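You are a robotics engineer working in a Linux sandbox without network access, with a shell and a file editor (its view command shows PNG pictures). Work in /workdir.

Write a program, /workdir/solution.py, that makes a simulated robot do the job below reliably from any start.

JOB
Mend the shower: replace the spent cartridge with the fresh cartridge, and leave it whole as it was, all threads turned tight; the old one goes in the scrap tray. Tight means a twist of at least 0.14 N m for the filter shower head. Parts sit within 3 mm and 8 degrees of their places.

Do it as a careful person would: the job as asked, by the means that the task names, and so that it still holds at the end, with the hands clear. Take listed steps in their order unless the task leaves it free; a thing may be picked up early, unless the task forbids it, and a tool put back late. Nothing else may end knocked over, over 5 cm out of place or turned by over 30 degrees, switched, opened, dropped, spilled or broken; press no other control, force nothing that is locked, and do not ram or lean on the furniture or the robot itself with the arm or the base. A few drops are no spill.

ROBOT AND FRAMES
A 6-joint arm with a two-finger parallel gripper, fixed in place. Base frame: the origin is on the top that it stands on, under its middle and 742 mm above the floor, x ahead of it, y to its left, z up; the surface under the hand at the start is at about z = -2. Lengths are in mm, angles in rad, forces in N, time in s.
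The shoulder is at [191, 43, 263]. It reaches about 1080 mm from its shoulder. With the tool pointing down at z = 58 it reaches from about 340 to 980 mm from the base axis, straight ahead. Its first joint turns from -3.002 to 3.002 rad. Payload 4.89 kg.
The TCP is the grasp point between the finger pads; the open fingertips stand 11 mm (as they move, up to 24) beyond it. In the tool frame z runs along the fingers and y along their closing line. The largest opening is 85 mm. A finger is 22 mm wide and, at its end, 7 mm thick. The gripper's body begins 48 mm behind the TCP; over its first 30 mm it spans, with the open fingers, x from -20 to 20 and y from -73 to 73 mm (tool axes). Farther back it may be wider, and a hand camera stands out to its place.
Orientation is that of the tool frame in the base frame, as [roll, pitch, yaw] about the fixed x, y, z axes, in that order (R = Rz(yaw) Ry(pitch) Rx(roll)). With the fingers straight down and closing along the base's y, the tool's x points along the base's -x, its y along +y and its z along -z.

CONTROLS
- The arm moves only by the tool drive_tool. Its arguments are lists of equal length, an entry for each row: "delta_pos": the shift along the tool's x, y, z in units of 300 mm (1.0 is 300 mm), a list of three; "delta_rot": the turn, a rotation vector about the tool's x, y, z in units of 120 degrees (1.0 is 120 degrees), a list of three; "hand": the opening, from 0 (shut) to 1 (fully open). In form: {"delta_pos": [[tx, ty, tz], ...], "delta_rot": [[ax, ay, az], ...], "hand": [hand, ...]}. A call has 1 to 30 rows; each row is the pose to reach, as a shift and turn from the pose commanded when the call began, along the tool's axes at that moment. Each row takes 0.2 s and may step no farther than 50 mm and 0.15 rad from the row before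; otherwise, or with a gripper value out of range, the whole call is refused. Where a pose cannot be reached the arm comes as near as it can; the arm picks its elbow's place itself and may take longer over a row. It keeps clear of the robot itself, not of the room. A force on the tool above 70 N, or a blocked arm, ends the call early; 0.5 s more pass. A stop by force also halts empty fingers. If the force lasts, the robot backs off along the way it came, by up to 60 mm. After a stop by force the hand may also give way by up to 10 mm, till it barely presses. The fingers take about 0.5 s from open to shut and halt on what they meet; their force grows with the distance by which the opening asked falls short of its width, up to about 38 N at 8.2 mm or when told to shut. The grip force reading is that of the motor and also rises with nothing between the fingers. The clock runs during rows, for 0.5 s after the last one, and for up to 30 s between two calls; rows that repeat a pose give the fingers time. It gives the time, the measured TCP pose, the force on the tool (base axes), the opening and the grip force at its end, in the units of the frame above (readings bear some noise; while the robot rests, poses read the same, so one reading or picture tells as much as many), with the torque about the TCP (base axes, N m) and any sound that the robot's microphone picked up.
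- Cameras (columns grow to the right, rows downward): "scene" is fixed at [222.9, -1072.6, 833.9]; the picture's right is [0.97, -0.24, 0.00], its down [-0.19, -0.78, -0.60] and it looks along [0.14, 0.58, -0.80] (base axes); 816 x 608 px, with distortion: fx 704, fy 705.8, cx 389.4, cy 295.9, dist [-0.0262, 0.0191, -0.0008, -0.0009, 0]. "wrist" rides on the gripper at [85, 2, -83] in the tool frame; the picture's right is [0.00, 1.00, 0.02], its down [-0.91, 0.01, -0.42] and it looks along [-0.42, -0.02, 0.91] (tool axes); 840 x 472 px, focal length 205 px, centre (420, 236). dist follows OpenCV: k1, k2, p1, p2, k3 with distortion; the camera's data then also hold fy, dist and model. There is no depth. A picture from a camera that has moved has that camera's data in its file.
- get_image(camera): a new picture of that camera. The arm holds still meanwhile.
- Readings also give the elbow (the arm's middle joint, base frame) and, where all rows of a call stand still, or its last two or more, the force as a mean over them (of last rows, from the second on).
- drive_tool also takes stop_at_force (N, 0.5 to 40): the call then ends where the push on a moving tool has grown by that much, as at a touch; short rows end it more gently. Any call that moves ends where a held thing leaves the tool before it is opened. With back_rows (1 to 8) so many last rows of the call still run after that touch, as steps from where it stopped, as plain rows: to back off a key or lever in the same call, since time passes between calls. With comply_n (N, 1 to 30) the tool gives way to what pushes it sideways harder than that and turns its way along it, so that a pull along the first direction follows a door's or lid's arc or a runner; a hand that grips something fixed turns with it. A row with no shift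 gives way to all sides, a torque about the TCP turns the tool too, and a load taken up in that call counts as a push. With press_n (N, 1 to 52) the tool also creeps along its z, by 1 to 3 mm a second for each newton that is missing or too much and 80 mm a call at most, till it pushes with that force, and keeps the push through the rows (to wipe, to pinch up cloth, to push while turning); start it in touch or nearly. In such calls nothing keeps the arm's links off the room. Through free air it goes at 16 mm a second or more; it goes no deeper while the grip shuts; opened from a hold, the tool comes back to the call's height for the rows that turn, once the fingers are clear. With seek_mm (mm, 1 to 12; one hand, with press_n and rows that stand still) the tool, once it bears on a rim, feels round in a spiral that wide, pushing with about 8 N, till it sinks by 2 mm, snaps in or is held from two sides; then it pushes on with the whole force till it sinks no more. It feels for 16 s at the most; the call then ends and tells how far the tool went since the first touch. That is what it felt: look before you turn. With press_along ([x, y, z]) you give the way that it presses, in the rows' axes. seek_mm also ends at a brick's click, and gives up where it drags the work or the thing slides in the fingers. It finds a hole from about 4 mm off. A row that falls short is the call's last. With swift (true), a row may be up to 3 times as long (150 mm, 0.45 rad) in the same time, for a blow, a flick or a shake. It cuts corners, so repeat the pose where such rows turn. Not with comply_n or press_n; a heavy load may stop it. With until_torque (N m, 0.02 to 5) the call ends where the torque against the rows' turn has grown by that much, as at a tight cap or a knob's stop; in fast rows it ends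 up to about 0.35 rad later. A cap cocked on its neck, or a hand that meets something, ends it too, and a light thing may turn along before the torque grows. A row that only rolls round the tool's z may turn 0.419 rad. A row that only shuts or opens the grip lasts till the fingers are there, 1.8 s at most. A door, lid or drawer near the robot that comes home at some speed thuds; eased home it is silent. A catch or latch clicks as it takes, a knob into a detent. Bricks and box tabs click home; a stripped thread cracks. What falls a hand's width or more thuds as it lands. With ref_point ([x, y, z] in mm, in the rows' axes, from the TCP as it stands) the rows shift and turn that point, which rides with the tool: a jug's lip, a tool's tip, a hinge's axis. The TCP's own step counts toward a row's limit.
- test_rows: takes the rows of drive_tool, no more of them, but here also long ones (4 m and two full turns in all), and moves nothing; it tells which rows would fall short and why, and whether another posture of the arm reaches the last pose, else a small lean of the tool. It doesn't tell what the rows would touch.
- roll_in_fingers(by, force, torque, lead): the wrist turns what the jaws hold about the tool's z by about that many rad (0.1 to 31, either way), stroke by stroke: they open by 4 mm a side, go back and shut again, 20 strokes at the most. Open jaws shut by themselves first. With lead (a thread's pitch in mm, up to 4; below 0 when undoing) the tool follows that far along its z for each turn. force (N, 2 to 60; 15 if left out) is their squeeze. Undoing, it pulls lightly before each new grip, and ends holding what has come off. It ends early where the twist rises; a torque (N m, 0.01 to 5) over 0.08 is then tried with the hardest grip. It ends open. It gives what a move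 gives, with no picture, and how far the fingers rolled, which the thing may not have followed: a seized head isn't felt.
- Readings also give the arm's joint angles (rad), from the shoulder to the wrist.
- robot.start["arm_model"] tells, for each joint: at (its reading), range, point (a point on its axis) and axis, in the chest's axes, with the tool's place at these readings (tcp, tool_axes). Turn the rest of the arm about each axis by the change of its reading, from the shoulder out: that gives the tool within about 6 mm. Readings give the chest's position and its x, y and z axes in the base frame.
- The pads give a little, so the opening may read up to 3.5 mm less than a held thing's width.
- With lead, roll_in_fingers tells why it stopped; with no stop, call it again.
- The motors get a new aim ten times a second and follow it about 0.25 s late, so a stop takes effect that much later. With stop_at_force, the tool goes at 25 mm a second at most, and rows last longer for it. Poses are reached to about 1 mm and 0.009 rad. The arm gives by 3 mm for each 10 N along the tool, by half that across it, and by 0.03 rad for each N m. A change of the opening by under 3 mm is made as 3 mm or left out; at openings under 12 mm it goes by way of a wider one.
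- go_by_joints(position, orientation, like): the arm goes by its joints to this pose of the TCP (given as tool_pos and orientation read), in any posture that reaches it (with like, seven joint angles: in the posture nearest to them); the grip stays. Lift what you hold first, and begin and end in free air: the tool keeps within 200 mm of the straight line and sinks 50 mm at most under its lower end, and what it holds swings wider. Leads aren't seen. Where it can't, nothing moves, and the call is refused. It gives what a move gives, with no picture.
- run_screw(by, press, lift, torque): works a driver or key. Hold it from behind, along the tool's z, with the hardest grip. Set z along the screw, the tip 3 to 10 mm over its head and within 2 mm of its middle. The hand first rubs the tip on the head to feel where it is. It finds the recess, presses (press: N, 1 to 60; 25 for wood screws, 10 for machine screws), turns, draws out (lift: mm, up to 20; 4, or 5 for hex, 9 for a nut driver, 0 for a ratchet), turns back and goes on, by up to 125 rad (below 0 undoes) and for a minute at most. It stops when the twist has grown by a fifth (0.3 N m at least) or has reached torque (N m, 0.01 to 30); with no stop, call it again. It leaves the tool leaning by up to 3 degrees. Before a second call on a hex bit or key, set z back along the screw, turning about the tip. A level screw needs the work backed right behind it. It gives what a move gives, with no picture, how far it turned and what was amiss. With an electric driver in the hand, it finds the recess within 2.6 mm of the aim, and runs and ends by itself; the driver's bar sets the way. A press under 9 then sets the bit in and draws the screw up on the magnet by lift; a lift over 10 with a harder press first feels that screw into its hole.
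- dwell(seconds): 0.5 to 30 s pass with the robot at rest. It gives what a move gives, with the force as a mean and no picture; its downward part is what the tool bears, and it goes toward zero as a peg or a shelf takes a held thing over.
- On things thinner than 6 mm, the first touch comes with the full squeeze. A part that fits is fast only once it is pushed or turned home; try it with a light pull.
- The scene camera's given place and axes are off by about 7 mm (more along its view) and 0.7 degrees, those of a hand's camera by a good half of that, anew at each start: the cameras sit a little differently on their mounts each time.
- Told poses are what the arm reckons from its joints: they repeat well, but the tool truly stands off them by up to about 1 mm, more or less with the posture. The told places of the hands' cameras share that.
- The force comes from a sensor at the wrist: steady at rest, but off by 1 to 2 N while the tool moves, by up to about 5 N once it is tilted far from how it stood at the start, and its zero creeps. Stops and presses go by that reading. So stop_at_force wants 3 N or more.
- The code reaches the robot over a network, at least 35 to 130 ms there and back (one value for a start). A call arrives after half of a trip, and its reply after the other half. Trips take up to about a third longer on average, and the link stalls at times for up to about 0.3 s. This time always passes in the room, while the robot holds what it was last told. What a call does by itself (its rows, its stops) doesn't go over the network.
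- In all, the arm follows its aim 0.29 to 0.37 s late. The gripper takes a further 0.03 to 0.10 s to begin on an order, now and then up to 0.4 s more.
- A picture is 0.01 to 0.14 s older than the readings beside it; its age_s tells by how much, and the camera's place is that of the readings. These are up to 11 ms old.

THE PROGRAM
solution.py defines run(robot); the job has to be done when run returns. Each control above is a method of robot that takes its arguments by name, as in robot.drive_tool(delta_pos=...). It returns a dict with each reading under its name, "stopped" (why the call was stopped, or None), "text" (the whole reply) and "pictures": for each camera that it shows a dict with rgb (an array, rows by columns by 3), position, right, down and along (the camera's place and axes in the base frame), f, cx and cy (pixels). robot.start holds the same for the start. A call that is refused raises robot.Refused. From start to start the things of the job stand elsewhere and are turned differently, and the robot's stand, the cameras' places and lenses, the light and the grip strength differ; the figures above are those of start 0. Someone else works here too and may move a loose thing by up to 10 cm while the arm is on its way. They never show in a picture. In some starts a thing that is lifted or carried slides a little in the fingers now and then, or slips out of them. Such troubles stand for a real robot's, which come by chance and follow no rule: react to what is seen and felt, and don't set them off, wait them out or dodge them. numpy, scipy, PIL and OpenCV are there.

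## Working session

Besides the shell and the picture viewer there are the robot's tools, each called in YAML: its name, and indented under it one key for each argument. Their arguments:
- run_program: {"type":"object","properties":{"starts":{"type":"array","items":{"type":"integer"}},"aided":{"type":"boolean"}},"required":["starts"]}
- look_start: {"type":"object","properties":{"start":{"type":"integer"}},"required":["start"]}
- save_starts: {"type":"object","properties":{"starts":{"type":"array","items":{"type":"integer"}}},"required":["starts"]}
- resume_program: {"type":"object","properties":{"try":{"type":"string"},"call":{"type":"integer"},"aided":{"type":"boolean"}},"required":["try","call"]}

Start 0 reads:
time_s: 0.0
tool_pos: [328.9, -388.3, 351.0]
orientation: [3.141, 0.0, -3.142]
wrist_force: [0.0, 0.0, 0.0]
wrist_torque: [0.0, 0.0, 0.0]
opening: 85.3
gripper_force: 0.0
joint angles: [-1.253, -0.065, 0.0, 1.878, 1.813, 1.571, -1.253]
elbow: [58.1, 27.9, 686.9]
chest position: [-0.0, 0.0, 263.1]
chest axes: [[1.0, 0.0, 0.0], [0.0, 1.0, 0.0], [0.0, 0.0, 1.0]]
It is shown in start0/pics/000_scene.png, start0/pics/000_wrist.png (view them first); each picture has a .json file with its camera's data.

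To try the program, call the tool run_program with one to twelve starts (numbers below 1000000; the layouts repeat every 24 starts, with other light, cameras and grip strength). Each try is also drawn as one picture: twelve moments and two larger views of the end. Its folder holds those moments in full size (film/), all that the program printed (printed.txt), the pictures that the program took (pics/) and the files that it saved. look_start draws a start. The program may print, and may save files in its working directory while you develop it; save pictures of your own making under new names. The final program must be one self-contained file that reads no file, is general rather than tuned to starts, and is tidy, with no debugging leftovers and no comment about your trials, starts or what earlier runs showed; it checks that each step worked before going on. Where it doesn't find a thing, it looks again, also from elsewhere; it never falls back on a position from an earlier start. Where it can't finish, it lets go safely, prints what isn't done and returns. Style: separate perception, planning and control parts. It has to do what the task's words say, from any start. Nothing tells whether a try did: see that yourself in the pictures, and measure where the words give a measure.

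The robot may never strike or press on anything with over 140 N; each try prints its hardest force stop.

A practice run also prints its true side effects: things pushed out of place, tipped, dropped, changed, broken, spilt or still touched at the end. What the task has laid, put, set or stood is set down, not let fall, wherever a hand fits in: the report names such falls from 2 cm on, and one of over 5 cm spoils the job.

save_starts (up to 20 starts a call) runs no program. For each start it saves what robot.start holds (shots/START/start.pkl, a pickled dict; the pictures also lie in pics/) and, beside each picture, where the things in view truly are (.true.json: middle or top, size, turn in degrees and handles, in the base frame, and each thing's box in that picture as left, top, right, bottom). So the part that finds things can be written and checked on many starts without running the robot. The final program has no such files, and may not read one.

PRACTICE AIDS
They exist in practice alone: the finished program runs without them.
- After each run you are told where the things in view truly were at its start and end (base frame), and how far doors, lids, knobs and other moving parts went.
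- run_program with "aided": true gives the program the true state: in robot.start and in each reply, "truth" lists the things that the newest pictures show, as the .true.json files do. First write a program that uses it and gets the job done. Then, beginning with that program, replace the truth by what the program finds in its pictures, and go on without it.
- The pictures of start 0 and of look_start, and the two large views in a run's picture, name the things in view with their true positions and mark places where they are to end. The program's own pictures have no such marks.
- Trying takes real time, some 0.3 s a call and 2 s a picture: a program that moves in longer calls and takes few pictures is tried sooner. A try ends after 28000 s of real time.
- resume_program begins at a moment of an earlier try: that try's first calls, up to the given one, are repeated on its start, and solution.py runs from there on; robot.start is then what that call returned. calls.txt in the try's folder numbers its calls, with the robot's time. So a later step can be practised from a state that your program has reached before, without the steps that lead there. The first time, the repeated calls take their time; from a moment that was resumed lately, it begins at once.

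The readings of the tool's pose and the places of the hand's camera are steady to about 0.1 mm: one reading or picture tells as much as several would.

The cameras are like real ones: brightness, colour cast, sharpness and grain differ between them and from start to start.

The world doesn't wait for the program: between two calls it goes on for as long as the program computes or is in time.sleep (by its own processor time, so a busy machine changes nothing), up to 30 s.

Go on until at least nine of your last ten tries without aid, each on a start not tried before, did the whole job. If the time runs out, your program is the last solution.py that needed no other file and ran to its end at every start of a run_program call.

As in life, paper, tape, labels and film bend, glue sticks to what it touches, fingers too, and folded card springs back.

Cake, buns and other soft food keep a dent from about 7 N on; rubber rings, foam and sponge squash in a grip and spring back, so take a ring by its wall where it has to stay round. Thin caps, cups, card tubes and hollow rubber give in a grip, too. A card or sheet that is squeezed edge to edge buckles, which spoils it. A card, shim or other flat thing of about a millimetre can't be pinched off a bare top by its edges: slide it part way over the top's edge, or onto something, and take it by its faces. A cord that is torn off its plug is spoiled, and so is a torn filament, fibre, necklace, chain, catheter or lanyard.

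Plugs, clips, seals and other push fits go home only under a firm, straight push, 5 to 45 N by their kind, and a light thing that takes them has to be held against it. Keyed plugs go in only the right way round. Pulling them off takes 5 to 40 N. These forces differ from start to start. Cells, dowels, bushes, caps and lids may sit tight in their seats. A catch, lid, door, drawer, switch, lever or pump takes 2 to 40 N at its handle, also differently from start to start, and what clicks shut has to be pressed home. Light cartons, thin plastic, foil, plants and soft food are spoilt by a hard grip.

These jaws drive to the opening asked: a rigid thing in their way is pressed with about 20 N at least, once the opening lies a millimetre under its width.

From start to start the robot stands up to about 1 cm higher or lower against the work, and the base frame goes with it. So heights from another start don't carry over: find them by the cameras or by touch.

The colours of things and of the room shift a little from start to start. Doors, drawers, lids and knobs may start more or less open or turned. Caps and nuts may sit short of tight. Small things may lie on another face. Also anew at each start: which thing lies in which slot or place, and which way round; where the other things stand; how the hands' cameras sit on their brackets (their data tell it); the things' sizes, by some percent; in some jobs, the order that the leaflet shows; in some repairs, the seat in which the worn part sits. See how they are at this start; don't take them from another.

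```bash
cd /workdir; ls -laR . | head -50; cat start0/pics/*.json; nproc; python3 -c "import cv2, scipy, numpy; print(cv2.__version__, scipy.__version__, numpy.__version__)"
```

```text
.:
total 16
drwxr-xr-x  4 agent agent 4096 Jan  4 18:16 .
drwxr-xr-x 22 root  root  4096 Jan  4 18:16 ..
drwxr-xr-x  2 agent agent 4096 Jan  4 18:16 pics
drwxr-xr-x  3 agent agent 4096 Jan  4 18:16 start0

./pics:
total 8
drwxr-xr-x 2 agent agent 4096 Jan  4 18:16 .
drwxr-xr-x 4 agent agent 4096 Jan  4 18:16 ..

./start0:
total 12
drwxr-xr-x 3 agent agent 4096 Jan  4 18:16 .
drwxr-xr-x 4 agent agent 4096 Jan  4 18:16 ..
drwxr-xr-x 2 agent agent 4096 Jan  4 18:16 pics

./start0/pics:
total 1164
drwxr-xr-x 2 agent agent   4096 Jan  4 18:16 .
drwxr-xr-x 3 agent agent   4096 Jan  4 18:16 ..
-rw-r--r-- 1 agent agent    276 Jan  1  1970 000_scene.json
-rw-r--r-- 1 agent agent 664152 Jan  1  1970 000_scene.png
-rw-r--r-- 1 agent agent    195 Jan  1  1970 000_wrist.json
-rw-r--r-- 1 agent agent 504599 Jan  1  1970 000_wrist.png
{"position": [222.9, -1072.6, 833.9], "right": [0.9706, -0.2405, 0.0], "down": [-0.1923, -0.776, -0.6007], "along": [0.1445, 0.5831, -0.7994], "f": 704.0, "cx": 389.4, "cy": 295.9, "fy": 705.8, "dist": [-0.0262, 0.0191, -0.0008, -0.0009, 0], "model": "radial", "age_s": 0.048}{"position": [242.3, -386.3, 433.2], "right": [0.0043, 0.9997, -0.0233], "down": [0.9073, 0.0059, 0.4204], "along": [0.4204, -0.023, -0.907], "f": 204.6, "cx": 420.0, "cy": 236.0, "age_s": 0.032}2
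4.12.0 1.16.1 2.3.5
```

View /workdir/start0/pics/000_scene.png

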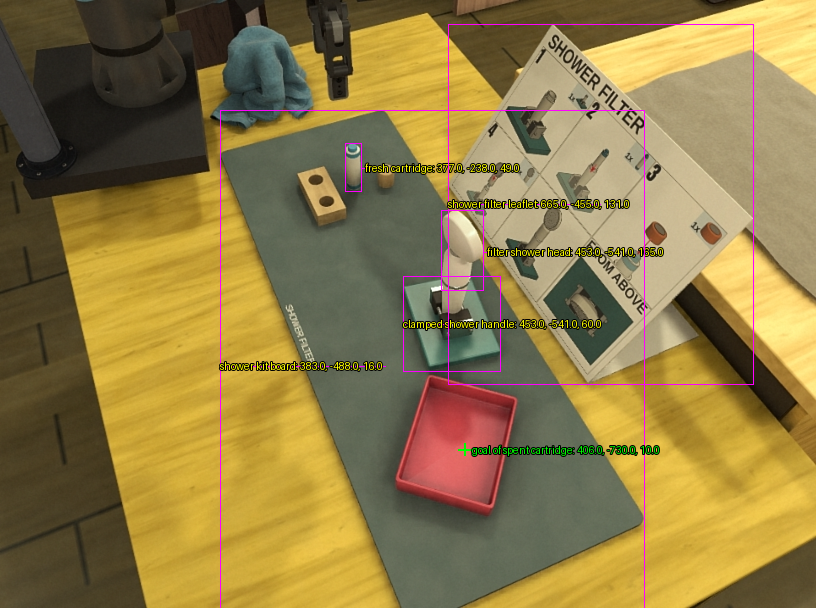

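View /workdir/start0/pics/000_wrist.png

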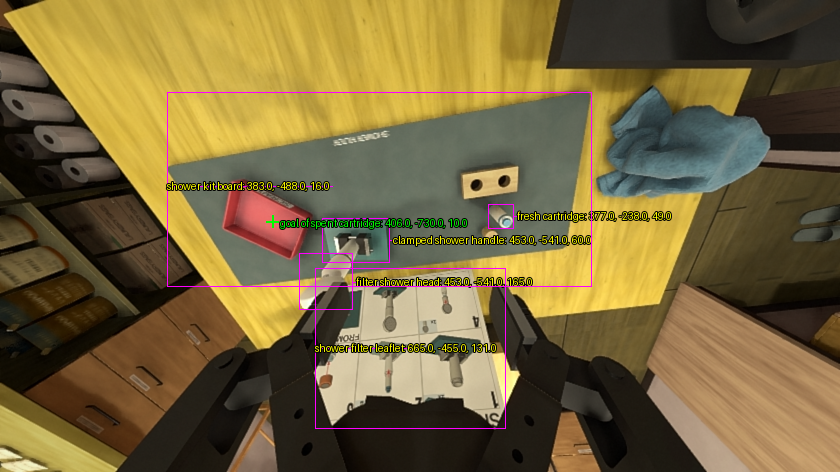

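save_starts:
  starts: [0,1,2,3,4,5,6,7,8,9,10,11,12,13,14,15,16,17,18,19]

```text
shots/0: start.pkl, pics/000_scene.true.json, pics/000_wrist.true.json
shots/1: start.pkl, pics/000_scene.true.json, pics/000_wrist.true.json
shots/2: start.pkl, pics/000_scene.true.json, pics/000_wrist.true.json
shots/3: start.pkl, pics/000_scene.true.json, pics/000_wrist.true.json
shots/4: start.pkl, pics/000_scene.true.json, pics/000_wrist.true.json
shots/5: start.pkl, pics/000_scene.true.json, pics/000_wrist.true.json
shots/6: start.pkl, pics/000_scene.true.json, pics/000_wrist.true.json
shots/7: start.pkl, pics/000_scene.true.json, pics/000_wrist.true.json
shots/8: start.pkl, pics/000_scene.true.json, pics/000_wrist.true.json
shots/9: start.pkl, pics/000_scene.true.json, pics/000_wrist.true.json
shots/10: start.pkl, pics/000_scene.true.json, pics/000_wrist.true.json
shots/11: start.pkl, pics/000_scene.true.json, pics/000_wrist.true.json
shots/12: start.pkl, pics/000_scene.true.json, pics/000_wrist.true.json
shots/13: start.pkl, pics/000_scene.true.json, pics/000_wrist.true.json
shots/14: start.pkl, pics/000_scene.true.json, pics/000_wrist.true.json
shots/15: start.pkl, pics/000_scene.true.json, pics/000_wrist.true.json
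shots/16: start.pkl, pics/000_scene.true.json, pics/000_wrist.true.json
shots/17: start.pkl, pics/000_scene.true.json, pics/000_wrist.true.json
shots/18: start.pkl, pics/000_scene.true.json, pics/000_wrist.true.json
shots/19: start.pkl, pics/000_scene.true.json, pics/000_wrist.true.json
```

save_starts:
  starts: [20,21,22,23,24,25,26,27,28,29,30,31,32,33,34,35,36,37,38,39]

```text
shots/20: start.pkl, pics/000_scene.true.json, pics/000_wrist.true.json
shots/21: start.pkl, pics/000_scene.true.json, pics/000_wrist.true.json
shots/22: start.pkl, pics/000_scene.true.json, pics/000_wrist.true.json
shots/23: start.pkl, pics/000_scene.true.json, pics/000_wrist.true.json
shots/24: start.pkl, pics/000_scene.true.json, pics/000_wrist.true.json
shots/25: start.pkl, pics/000_scene.true.json, pics/000_wrist.true.json
shots/26: start.pkl, pics/000_scene.true.json, pics/000_wrist.true.json
shots/27: start.pkl, pics/000_scene.true.json, pics/000_wrist.true.json
shots/28: start.pkl, pics/000_scene.true.json, pics/000_wrist.true.json
shots/29: start.pkl, pics/000_scene.true.json, pics/000_wrist.true.json
shots/30: start.pkl, pics/000_scene.true.json, pics/000_wrist.true.json
shots/31: start.pkl, pics/000_scene.true.json, pics/000_wrist.true.json
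shots/32: start.pkl, pics/000_scene.true.json, pics/000_wrist.true.json
shots/33: start.pkl, pics/000_scene.true.json, pics/000_wrist.true.json
shots/34: start.pkl, pics/000_scene.true.json, pics/000_wrist.true.json
shots/35: start.pkl, pics/000_scene.true.json, pics/000_wrist.true.json
shots/36: start.pkl, pics/000_scene.true.json, pics/000_wrist.true.json
shots/37: start.pkl, pics/000_scene.true.json, pics/000_wrist.true.json
shots/38: start.pkl, pics/000_scene.true.json, pics/000_wrist.true.json
shots/39: start.pkl, pics/000_scene.true.json, pics/000_wrist.true.json
```

```bash
cd /workdir; ls shots/0/pics; cat shots/0/pics/000_scene.true.json; echo; cat shots/1/pics/000_wrist.true.json; python3 -c "
import pickle
d=pickle.load(open('shots/0/start.pkl','rb'))
for k,v in d.items():
    if k=='pictures':
        for c,p in v.items(): print(c,{a:(b if a!='rgb' else b.shape) for a,b in p.items()})
    else: print(k,v)
"
```

```text
000_scene.json
000_scene.png
000_scene.true.json
000_wrist.json
000_wrist.png
000_wrist.true.json
{"time_s": 0.0, "things": [{"name": "clamped shower handle", "centre": [453.0, -541.0, 60.0], "size": [142.0, 104.0, 109.0], "yaw": -90.0, "tilt": 0, "foot_top_z": [6.0, 115.0], "box": [403, 276, 500, 371]}, {"name": "fresh cartridge", "centre": [377.0, -238.0, 49.0], "size": [23.0, 23.0, 87.0], "yaw": 118.0, "tilt": 0, "foot_top_z": [6.0, 93.0], "box": [345, 143, 361, 191]}, {"name": "filter shower head", "centre": [453.0, -541.0, 165.0], "size": [68.0, 37.0, 117.0], "yaw": 108.0, "tilt": 0, "foot_top_z": [107.0, 223.0], "box": [441, 210, 483, 290]}, {"name": "scrap tray", "top": [406.0, -730.0, 10.0], "size": [142.0, 109.0], "yaw": -121.0}, {"name": "shower kit board", "centre": [383.0, -488.0, 16.0], "size": [833.0, 312.0, 36.0], "yaw": -81.0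, "tilt": 0, "foot_top_z": [-2.0, 34.0], "box": [220, 110, 644, 617]}, {"name": "shower filter leaflet", "centre": [665.0, -455.0, 131.0], "size": [420.0, 193.0, 265.0], "yaw": -79.0, "tilt": 0, "foot_top_z": [-2.0, 263.0], "box": [448, 24, 753, 384]}]}
{"time_s": 0.0, "things": [{"name": "clamped shower handle", "centre": [286.0, -462.0, 55.0], "size": [147.0, 108.0, 113.0], "yaw": -72.0, "tilt": 0, "foot_top_z": [-1.0, 112.0], "box": [410, 161, 486, 226]}, {"name": "fresh cartridge", "centre": [312.0, -246.0, 44.0], "size": [24.0, 24.0, 90.0], "yaw": -10.0, "tilt": 0, "foot_top_z": [-1.0, 89.0], "box": [537, 205, 569, 226]}, {"name": "filter shower head", "centre": [286.0, -462.0, 164.0], "size": [70.0, 38.0, 121.0], "yaw": 120.0, "tilt": 0, "foot_top_z": [104.0, 225.0], "box": [435, 194, 483, 235]}, {"name": "scrap tray", "top": [207.0, -790.0, 3.0], "size": [130.0, 121.0], "yaw": 134.0}, {"name": "shower kit board", "centre": [270.0, -545.0, 10.0], "size": [863.0, 324.0, 37.0], "yaw": -93.0, "tilt": 0, "foot_top_z": [-9.0, 28.0], "box": [206, 88, 633, 266]}, {"name": "shower filter leaflet", "centre": [549.0, -573.0, 124.0], "size": [420.0, 193.0, 265.0], "yaw": -93.0, "tilt": 0, "foot_top_z": [-9.0, 256.0], "box": [269, 250, 501, 420]}]}stopped None
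text time_s: 0.0
tool_pos: [328.9, -388.3, 351.0]
orientation: [3.141, 0.0, -3.142]
wrist_force: [0.0, 0.0, 0.0]
wrist_torque: [0.0, 0.0, 0.0]
opening: 85.3
gripper_force: 0.0
joint angles: [-1.253, -0.065, 0.0, 1.878, 1.813, 1.571, -1.253]
elbow: [58.1, 27.9, 686.9]
chest position: [-0.0, 0.0, 263.1]
chest axes: [[1.0, 0.0, 0.0], [0.0, 1.0, 0.0], [0.0, 0.0, 1.0]]
time_s 0.0
tool_pos [328.9, -388.3, 351.0]
orientation [3.141, 0.0, -3.142]
wrist_force [0.0, 0.0, 0.0]
wrist_torque [0.0, 0.0, 0.0]
opening 85.3
gripper_force 0.0
joint angles [-1.253, -0.065, 0.0, 1.878, 1.813, 1.571, -1.253]
elbow [58.1, 27.9, 686.9]
chest position [-0.0, 0.0, 263.1]
chest axes [[1.0, 0.0, 0.0], [0.0, 1.0, 0.0], [0.0, 0.0, 1.0]]
scene {'position': array([  222.9, -1072.6,   833.9]), 'right': array([ 0.9706, -0.2405,  0.    ]), 'down': array([-0.1923, -0.776 , -0.6007]), 'along': array([ 0.1445,  0.5831, -0.7994]), 'f': 704.0, 'cx': 389.4, 'cy': 295.9, 'fy': 705.8, 'dist': array([-0.0262,  0.0191, -0.0008, -0.0009,  0.    ]), 'model': 'radial', 'age_s': 0.048, 'rgb': (608, 816, 3)}
wrist {'position': array([ 242.3, -386.3,  433.2]), 'right': array([ 0.0043,  0.9997, -0.0233]), 'down': array([0.9073, 0.0059, 0.4204]), 'along': array([ 0.4204, -0.023 , -0.907 ]), 'f': 204.6, 'cx': 420.0, 'cy': 236.0, 'age_s': 0.032, 'rgb': (472, 840, 3)}
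arm_model {'at': [-1.2528, -0.0651, 0.0, 1.8785, 1.8134, 1.57062, -1.25297], 'range': [[-2.96706, 2.96706], [-1.65806, 1.95477], [0.0, 0.0], [0.03491, 2.86234], [-1.15192, 4.76475], [-2.96706, 2.96706], [-3.05433, 3.05433]], 'point': [[60.0, 0.0, 0.0], [191.1, 43.1, 0.0], [191.1, 43.1, 0.0], [58.0, 28.5, 424.1], [177.0, -333.0, 330.0], [297.6, -293.3, 330.0], [328.9, -388.3, 230.0]], 'axis': [[0.0, 0.0, 1.0], [0.9499, 0.3126, 0.0], [0.0, 0.0, 0.0], [0.9499, 0.3126, 0.0], [-0.9499, -0.3126, 0.0], [-0.3126, 0.9499, -0.0001], [0.0002, -0.0001, -1.0]], 'slides': [False, False, False, False, False, False, False], 'tcp': [328.9, -388.3, 88.0], 'tool_axes': [[-1.0, -0.0001, -0.0002], [-0.0001, 1.0, -0.0001], [0.0002, -0.0001, -1.0]]}
```

```bash
cd /workdir; mkdir -p dev; cat > dev/mont.py <<'E'
import pickle,cv2,numpy as np,sys
def load(s): return pickle.load(open(f'/workdir/shots/{s}/start.pkl','rb'))
if __name__=='__main__':
  for k in range(4):
    ims=[]
    for s in range(k*6,k*6+6):
        im=load(s)['pictures']['scene']['rgb'][:,:,::-1].copy()
        cv2.putText(im,str(s),(10,30),0,1,(0,0,255),2); ims.append(im)
    cv2.imwrite(f'/workdir/dev/m{k}.png',np.vstack([np.hstack(ims[i:i+2]) for i in (0,2,4)]))
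E
python3 dev/mont.py
```

```text
(no output)
```

View /workdir/dev/m0.png

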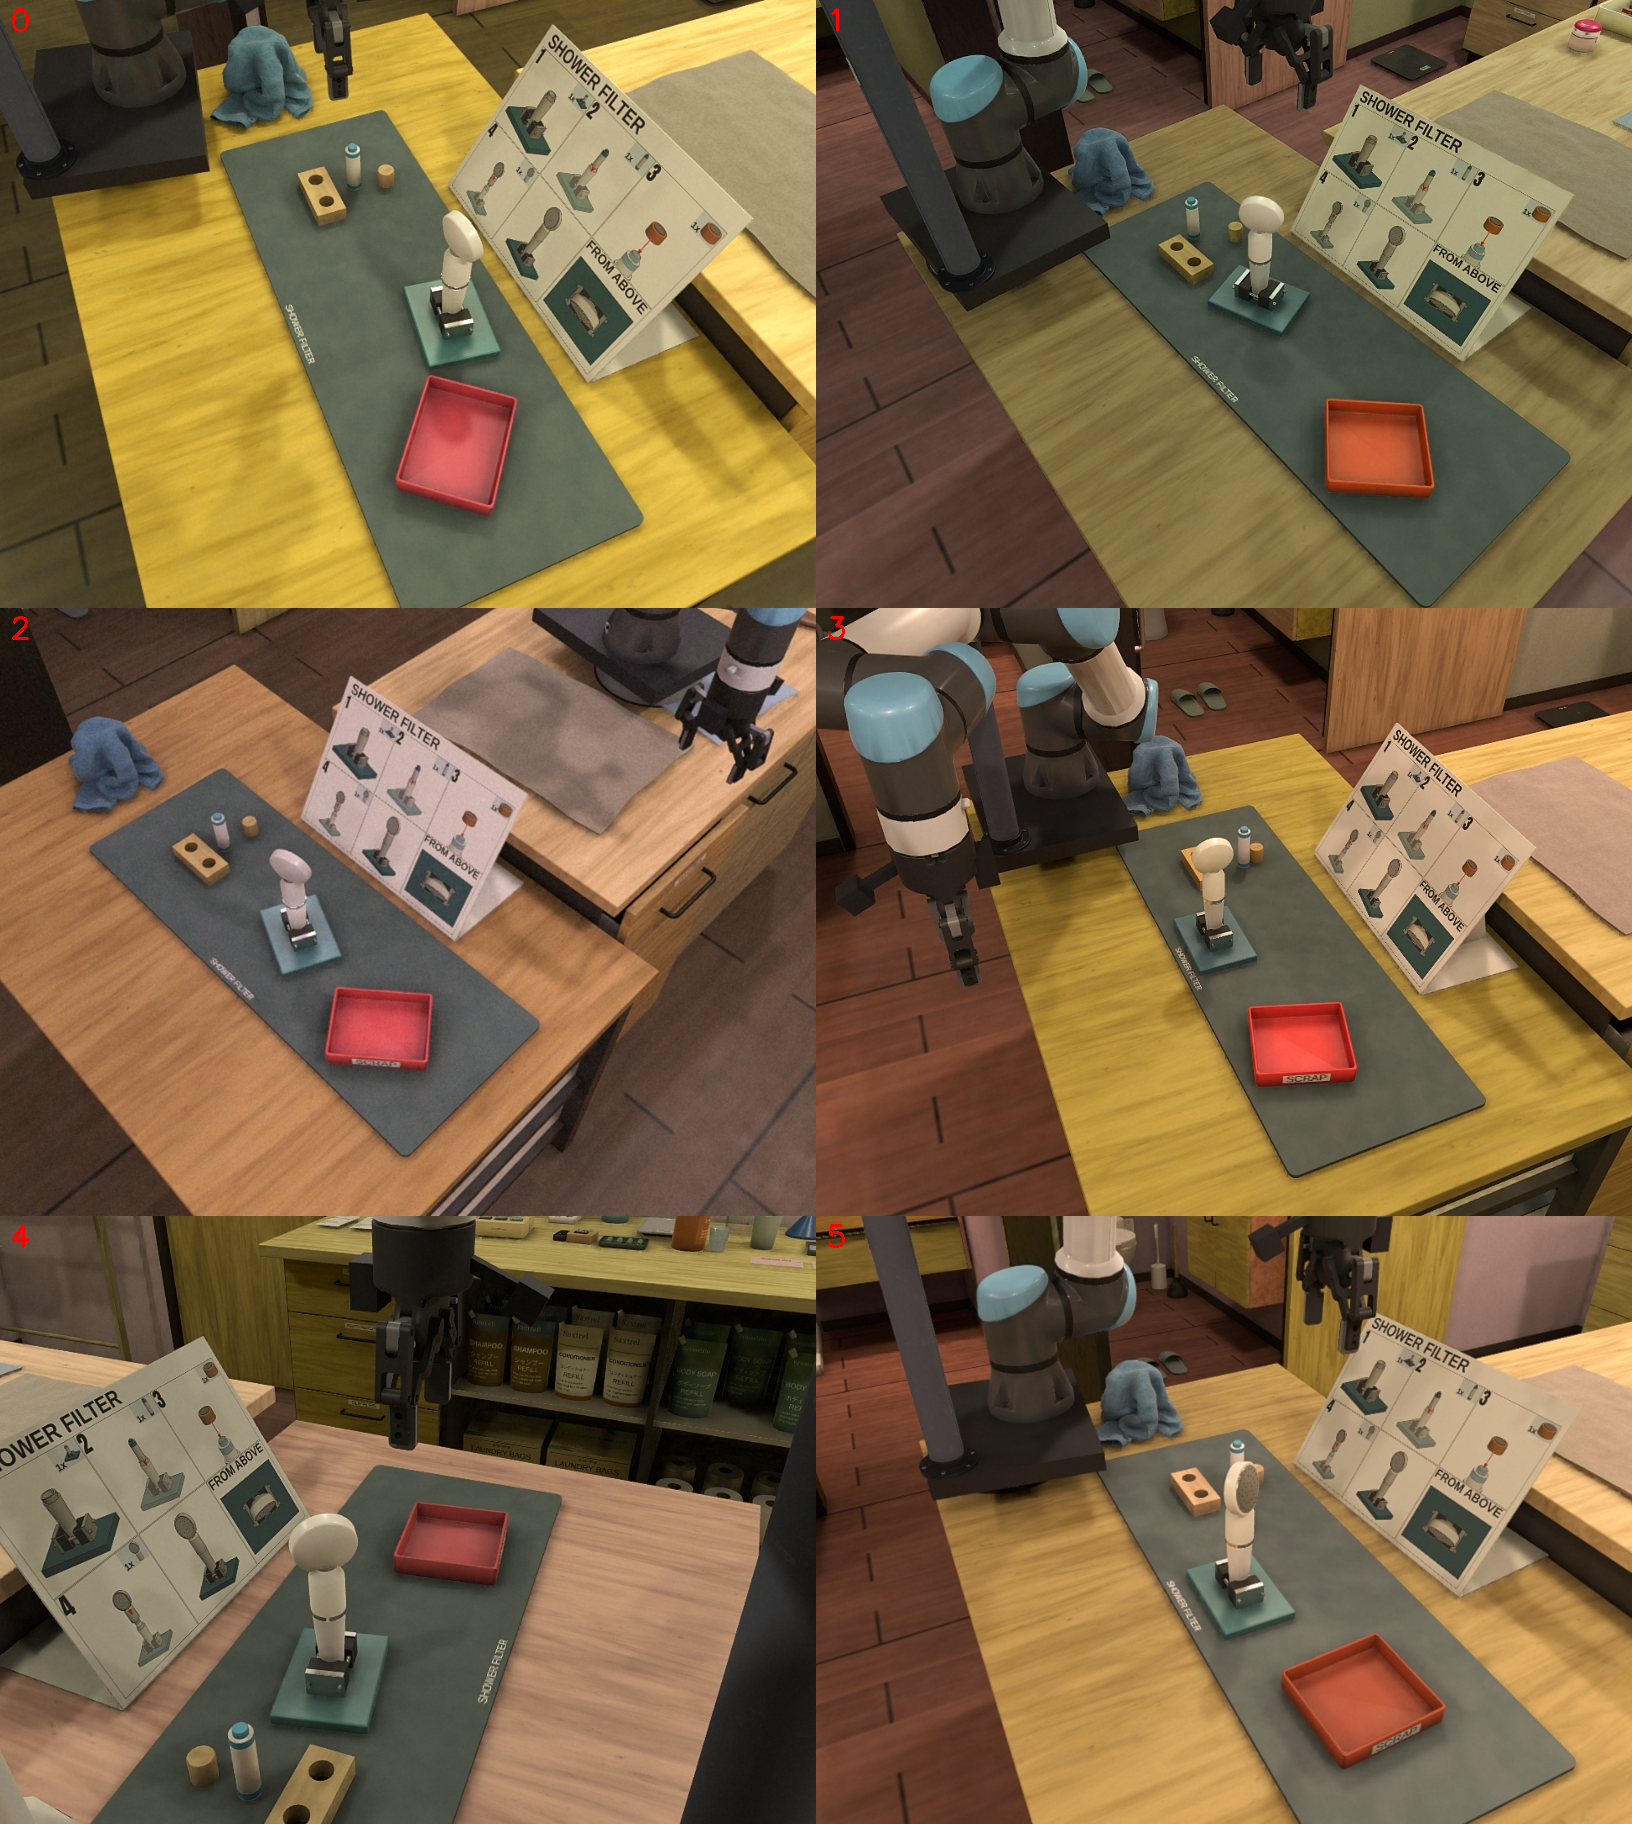

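View /workdir/dev/m1.png

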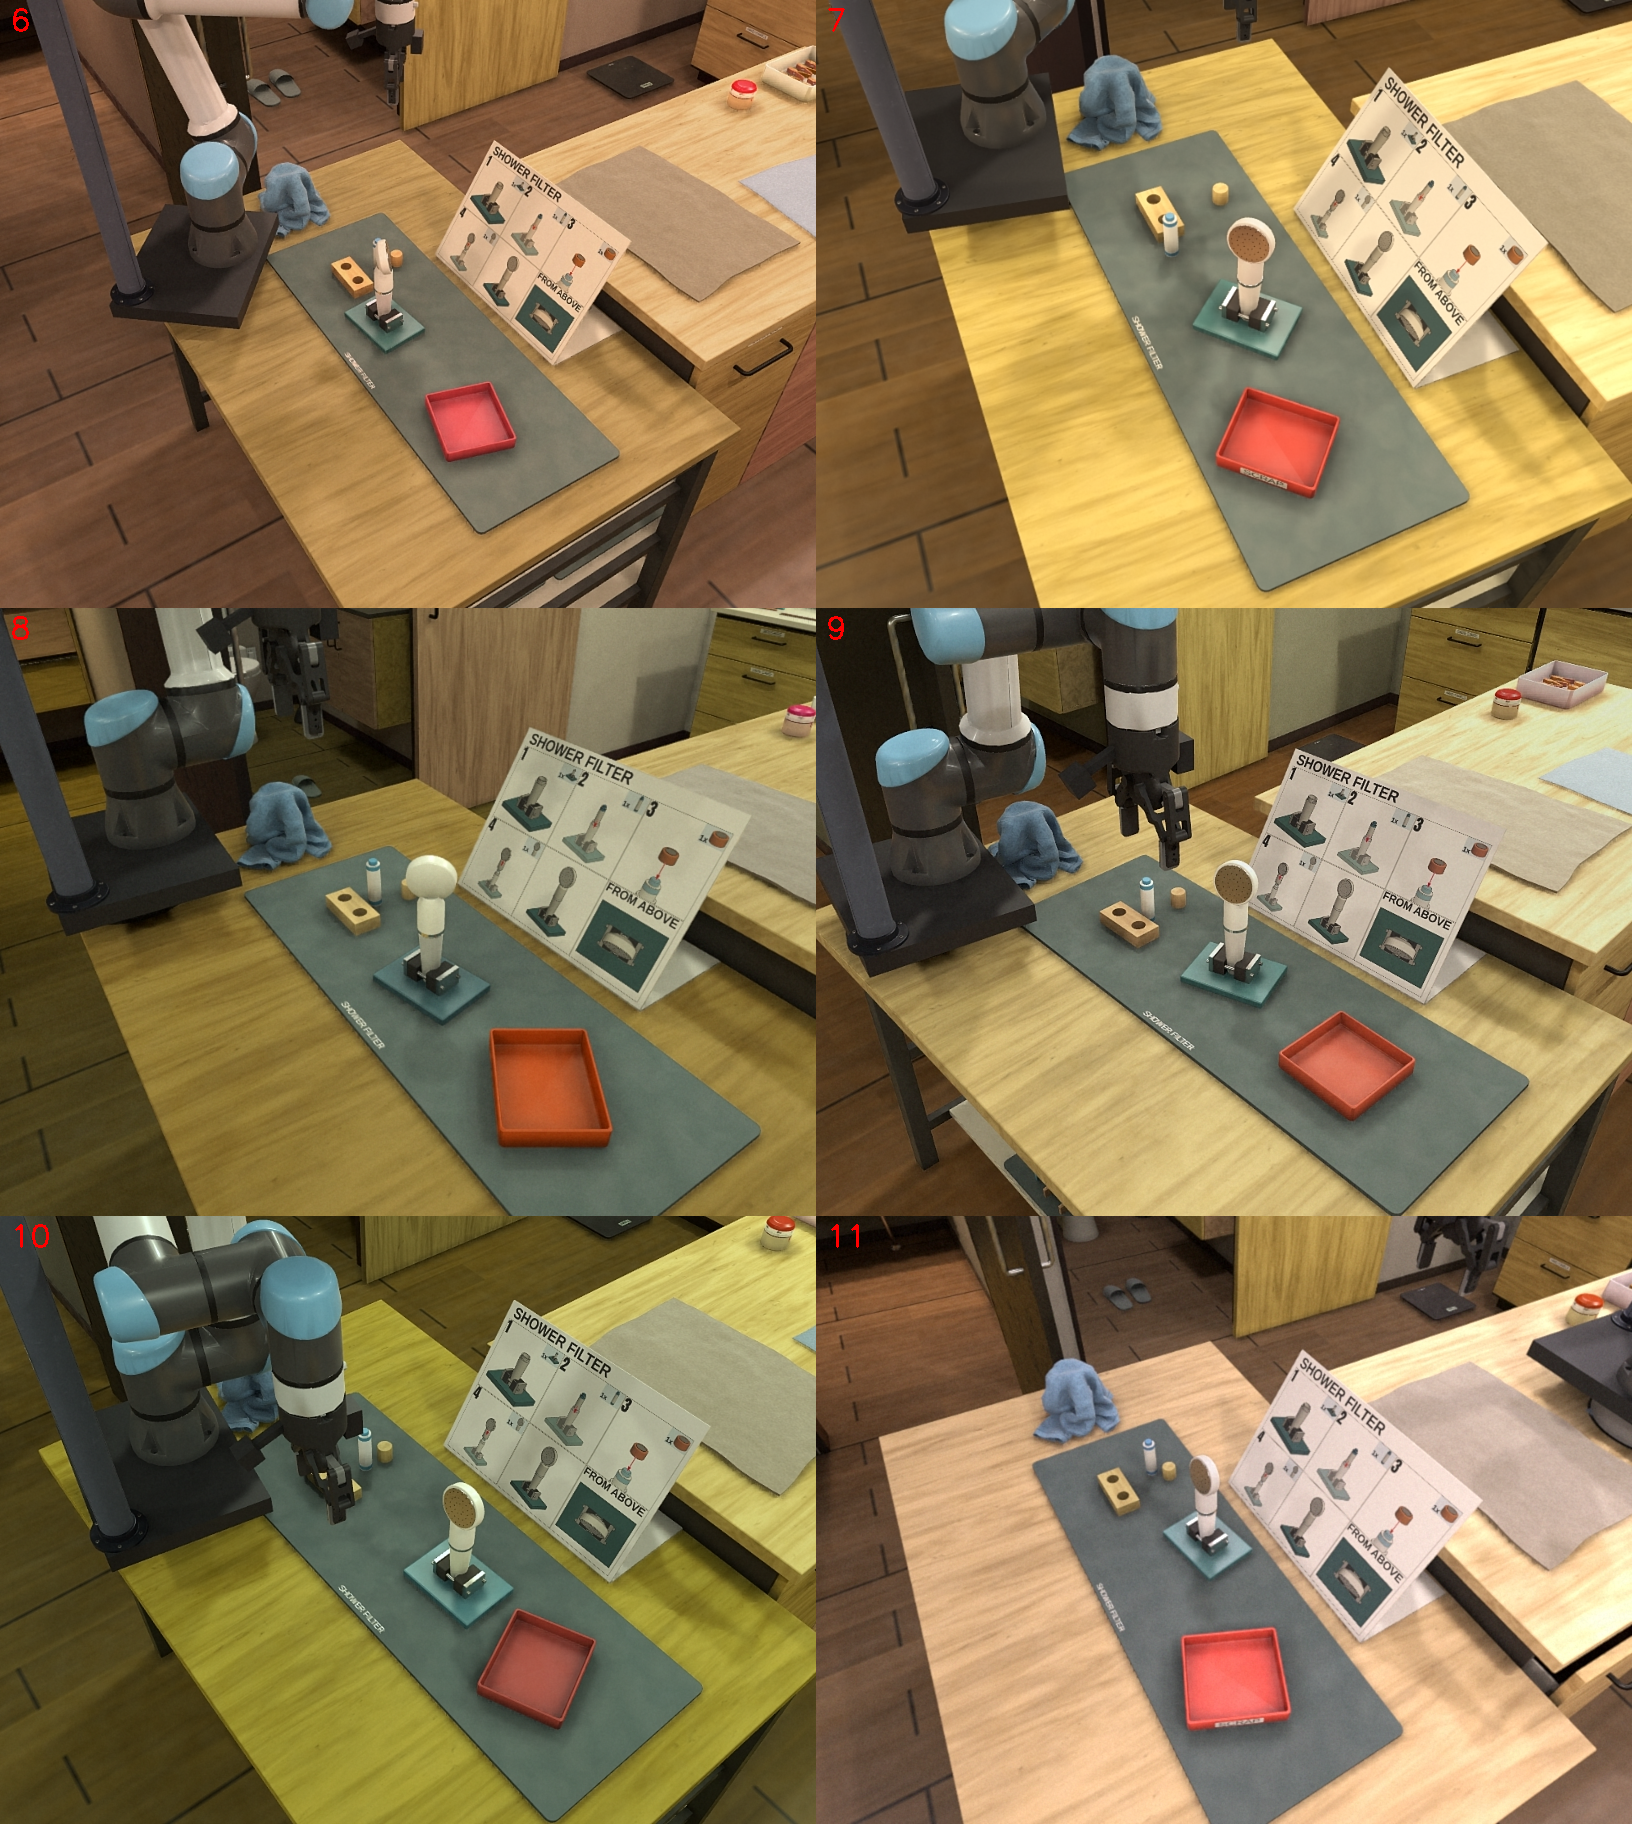

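```bash
cd /workdir; cat > dev/tab.py <<'E'
import json,pickle,numpy as np
for s in range(40):
    T={}
    for c in('scene','wrist'):
        for t in json.load(open(f'shots/{s}/pics/000_{c}.true.json'))['things']: T[t['name']]=t
    d=pickle.load(open(f'shots/{s}/start.pkl','rb'))
    f=lambda l:','.join(str(int(x)) for x in l)
    h=T['clamped shower handle'];H=T['filter shower head'];c=T['fresh cartridge'];t=T['scrap tray'];b=T['shower kit board'];l=T['shower filter leaflet']
    print(s,'tcp',f(d['tool_pos']),'H',f(h['centre'][:2]),f(h['foot_top_z']),int(h['yaw']),'|hd',f(H['size']),f(H['foot_top_z']),int(H['yaw']),'|c',f(c['centre'][:2]),f(c['size']),c['tilt'],'|t',f(t['top']),f(t['size']),'|b',f(b['centre'][:2]),int(b['yaw']),'|l',f(l['centre'][:2]),[k for k in T if k not in('clamped shower handle','filter shower head','fresh cartridge','scrap tray','shower kit board','shower filter leaflet')])
E
python3 dev/tab.py
```

```text
0 tcp 328,-388,351 H 453,-541 6,115 -90 |hd 68,37,117 107,223 108 |c 377,-238 23,23,87 0 |t 406,-730,10 142,109 |b 383,-488 -81 |l 665,-455 []
1 tcp 278,-498,418 H 286,-462 -1,112 -72 |hd 70,38,121 104,225 120 |c 312,-246 24,24,90 0 |t 207,-790,3 130,121 |b 270,-545 -93 |l 549,-573 []Traceback (most recent call last):
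  File "/workdir/dev/tab.py", line 8, in <module>
    h=T['clamped shower handle'];H=T['filter shower head'];c=T['fresh cartridge'];t=T['scrap tray'];b=T['shower kit board'];l=T['shower filter leaflet']
                                                                                                      ~^^^^^^^^^^^^^^^^^^^^
KeyError: 'shower kit board'
```

```bash
cd /workdir; cat > dev/tab.py <<'E'
import json,pickle,numpy as np,collections
for s in range(40):
    T=collections.defaultdict(lambda:dict(centre=[0,0,0],size=[0],yaw=0,tilt=-1,top=[0],foot_top_z=[0]))
    for c in('scene','wrist'):
        for t in json.load(open(f'shots/{s}/pics/000_{c}.true.json'))['things']: T[t['name']]=t
    d=pickle.load(open(f'shots/{s}/start.pkl','rb'))
    f=lambda l:','.join(str(int(x)) for x in l)
    h=T['clamped shower handle'];H=T['filter shower head'];c=T['fresh cartridge'];t=T['scrap tray'];b=T['shower kit board'];l=T['shower filter leaflet']
    print(s,'tcp',f(d['tool_pos']),round(d['orientation'][2],1),'H',f(h['centre'][:2]),f(h['foot_top_z']),int(h['yaw']),'|hd',f(H['size']),f(H['foot_top_z']),int(H['yaw']),'|c',f(c['centre'][:2]),f(c['size'][1:]),c['tilt'],'|t',f(t['top']),f(t['size']),'|b',f(b['centre'][:2]),int(b['yaw']),'|l',f(l['centre'][:2]),[k for k in T if k not in('clamped shower handle','filter shower head','fresh cartridge','scrap tray','shower kit board','shower filter leaflet')])
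E
python3 dev/tab.py | head -28
```

```text
0 tcp 328,-388,351 -3.1 H 453,-541 6,115 -90 |hd 68,37,117 107,223 108 |c 377,-238 23,87 0 |t 406,-730,10 142,109 |b 383,-488 -81 |l 665,-455 []
1 tcp 278,-498,418 3.1 H 286,-462 -1,112 -72 |hd 70,38,121 104,225 120 |c 312,-246 24,90 0 |t 207,-790,3 130,121 |b 270,-545 -93 |l 549,-573 []
2 tcp 368,393,244 -3.1 H 935,80 -103,9 75 |hd 70,38,120 2,122 -64 |c 940,-183 23,90 0 |t 932,320,-99 148,114 |b 0,0 0 |l 0,0 []
3 tcp -199,-750,374 -3.1 H 203,-469 1,112 -92 |hd 69,38,118 104,223 177 |c 341,-284 23,89 0 |t 233,-746,5 137,122 |b 0,0 0 |l 0,0 []
4 tcp 162,-467,353 3.1 H 266,-483 5,114 -79 |hd 68,37,117 106,222 37 |c 282,-321 23,87 0 |t 211,-773,9 131,125 |b 247,-560 -90 |l 0,0 []Traceback (most recent call last):
  File "/workdir/dev/tab.py", line 9, in <module>
    print(s,'tcp',f(d['tool_pos']),round(d['orientation'][2],1),'H',f(h['centre'][:2]),f(h['foot_top_z']),int(h['yaw']),'|hd',f(H['size']),f(H['foot_top_z']),int(H['yaw']),'|c',f(c['centre'][:2]),f(c['size'][1:]),c['tilt'],'|t',f(t['top']),f(t['size']),'|b',f(b['centre'][:2]),int(b['yaw']),'|l',f(l['centre'][:2]),[k for k in T if k not in('clamped shower handle','filter shower head','fresh cartridge','scrap tray','shower kit board','shower filter leaflet')])
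                                                                                                                                                                                                                                      ~^^^^^^^
KeyError: 'top'
```

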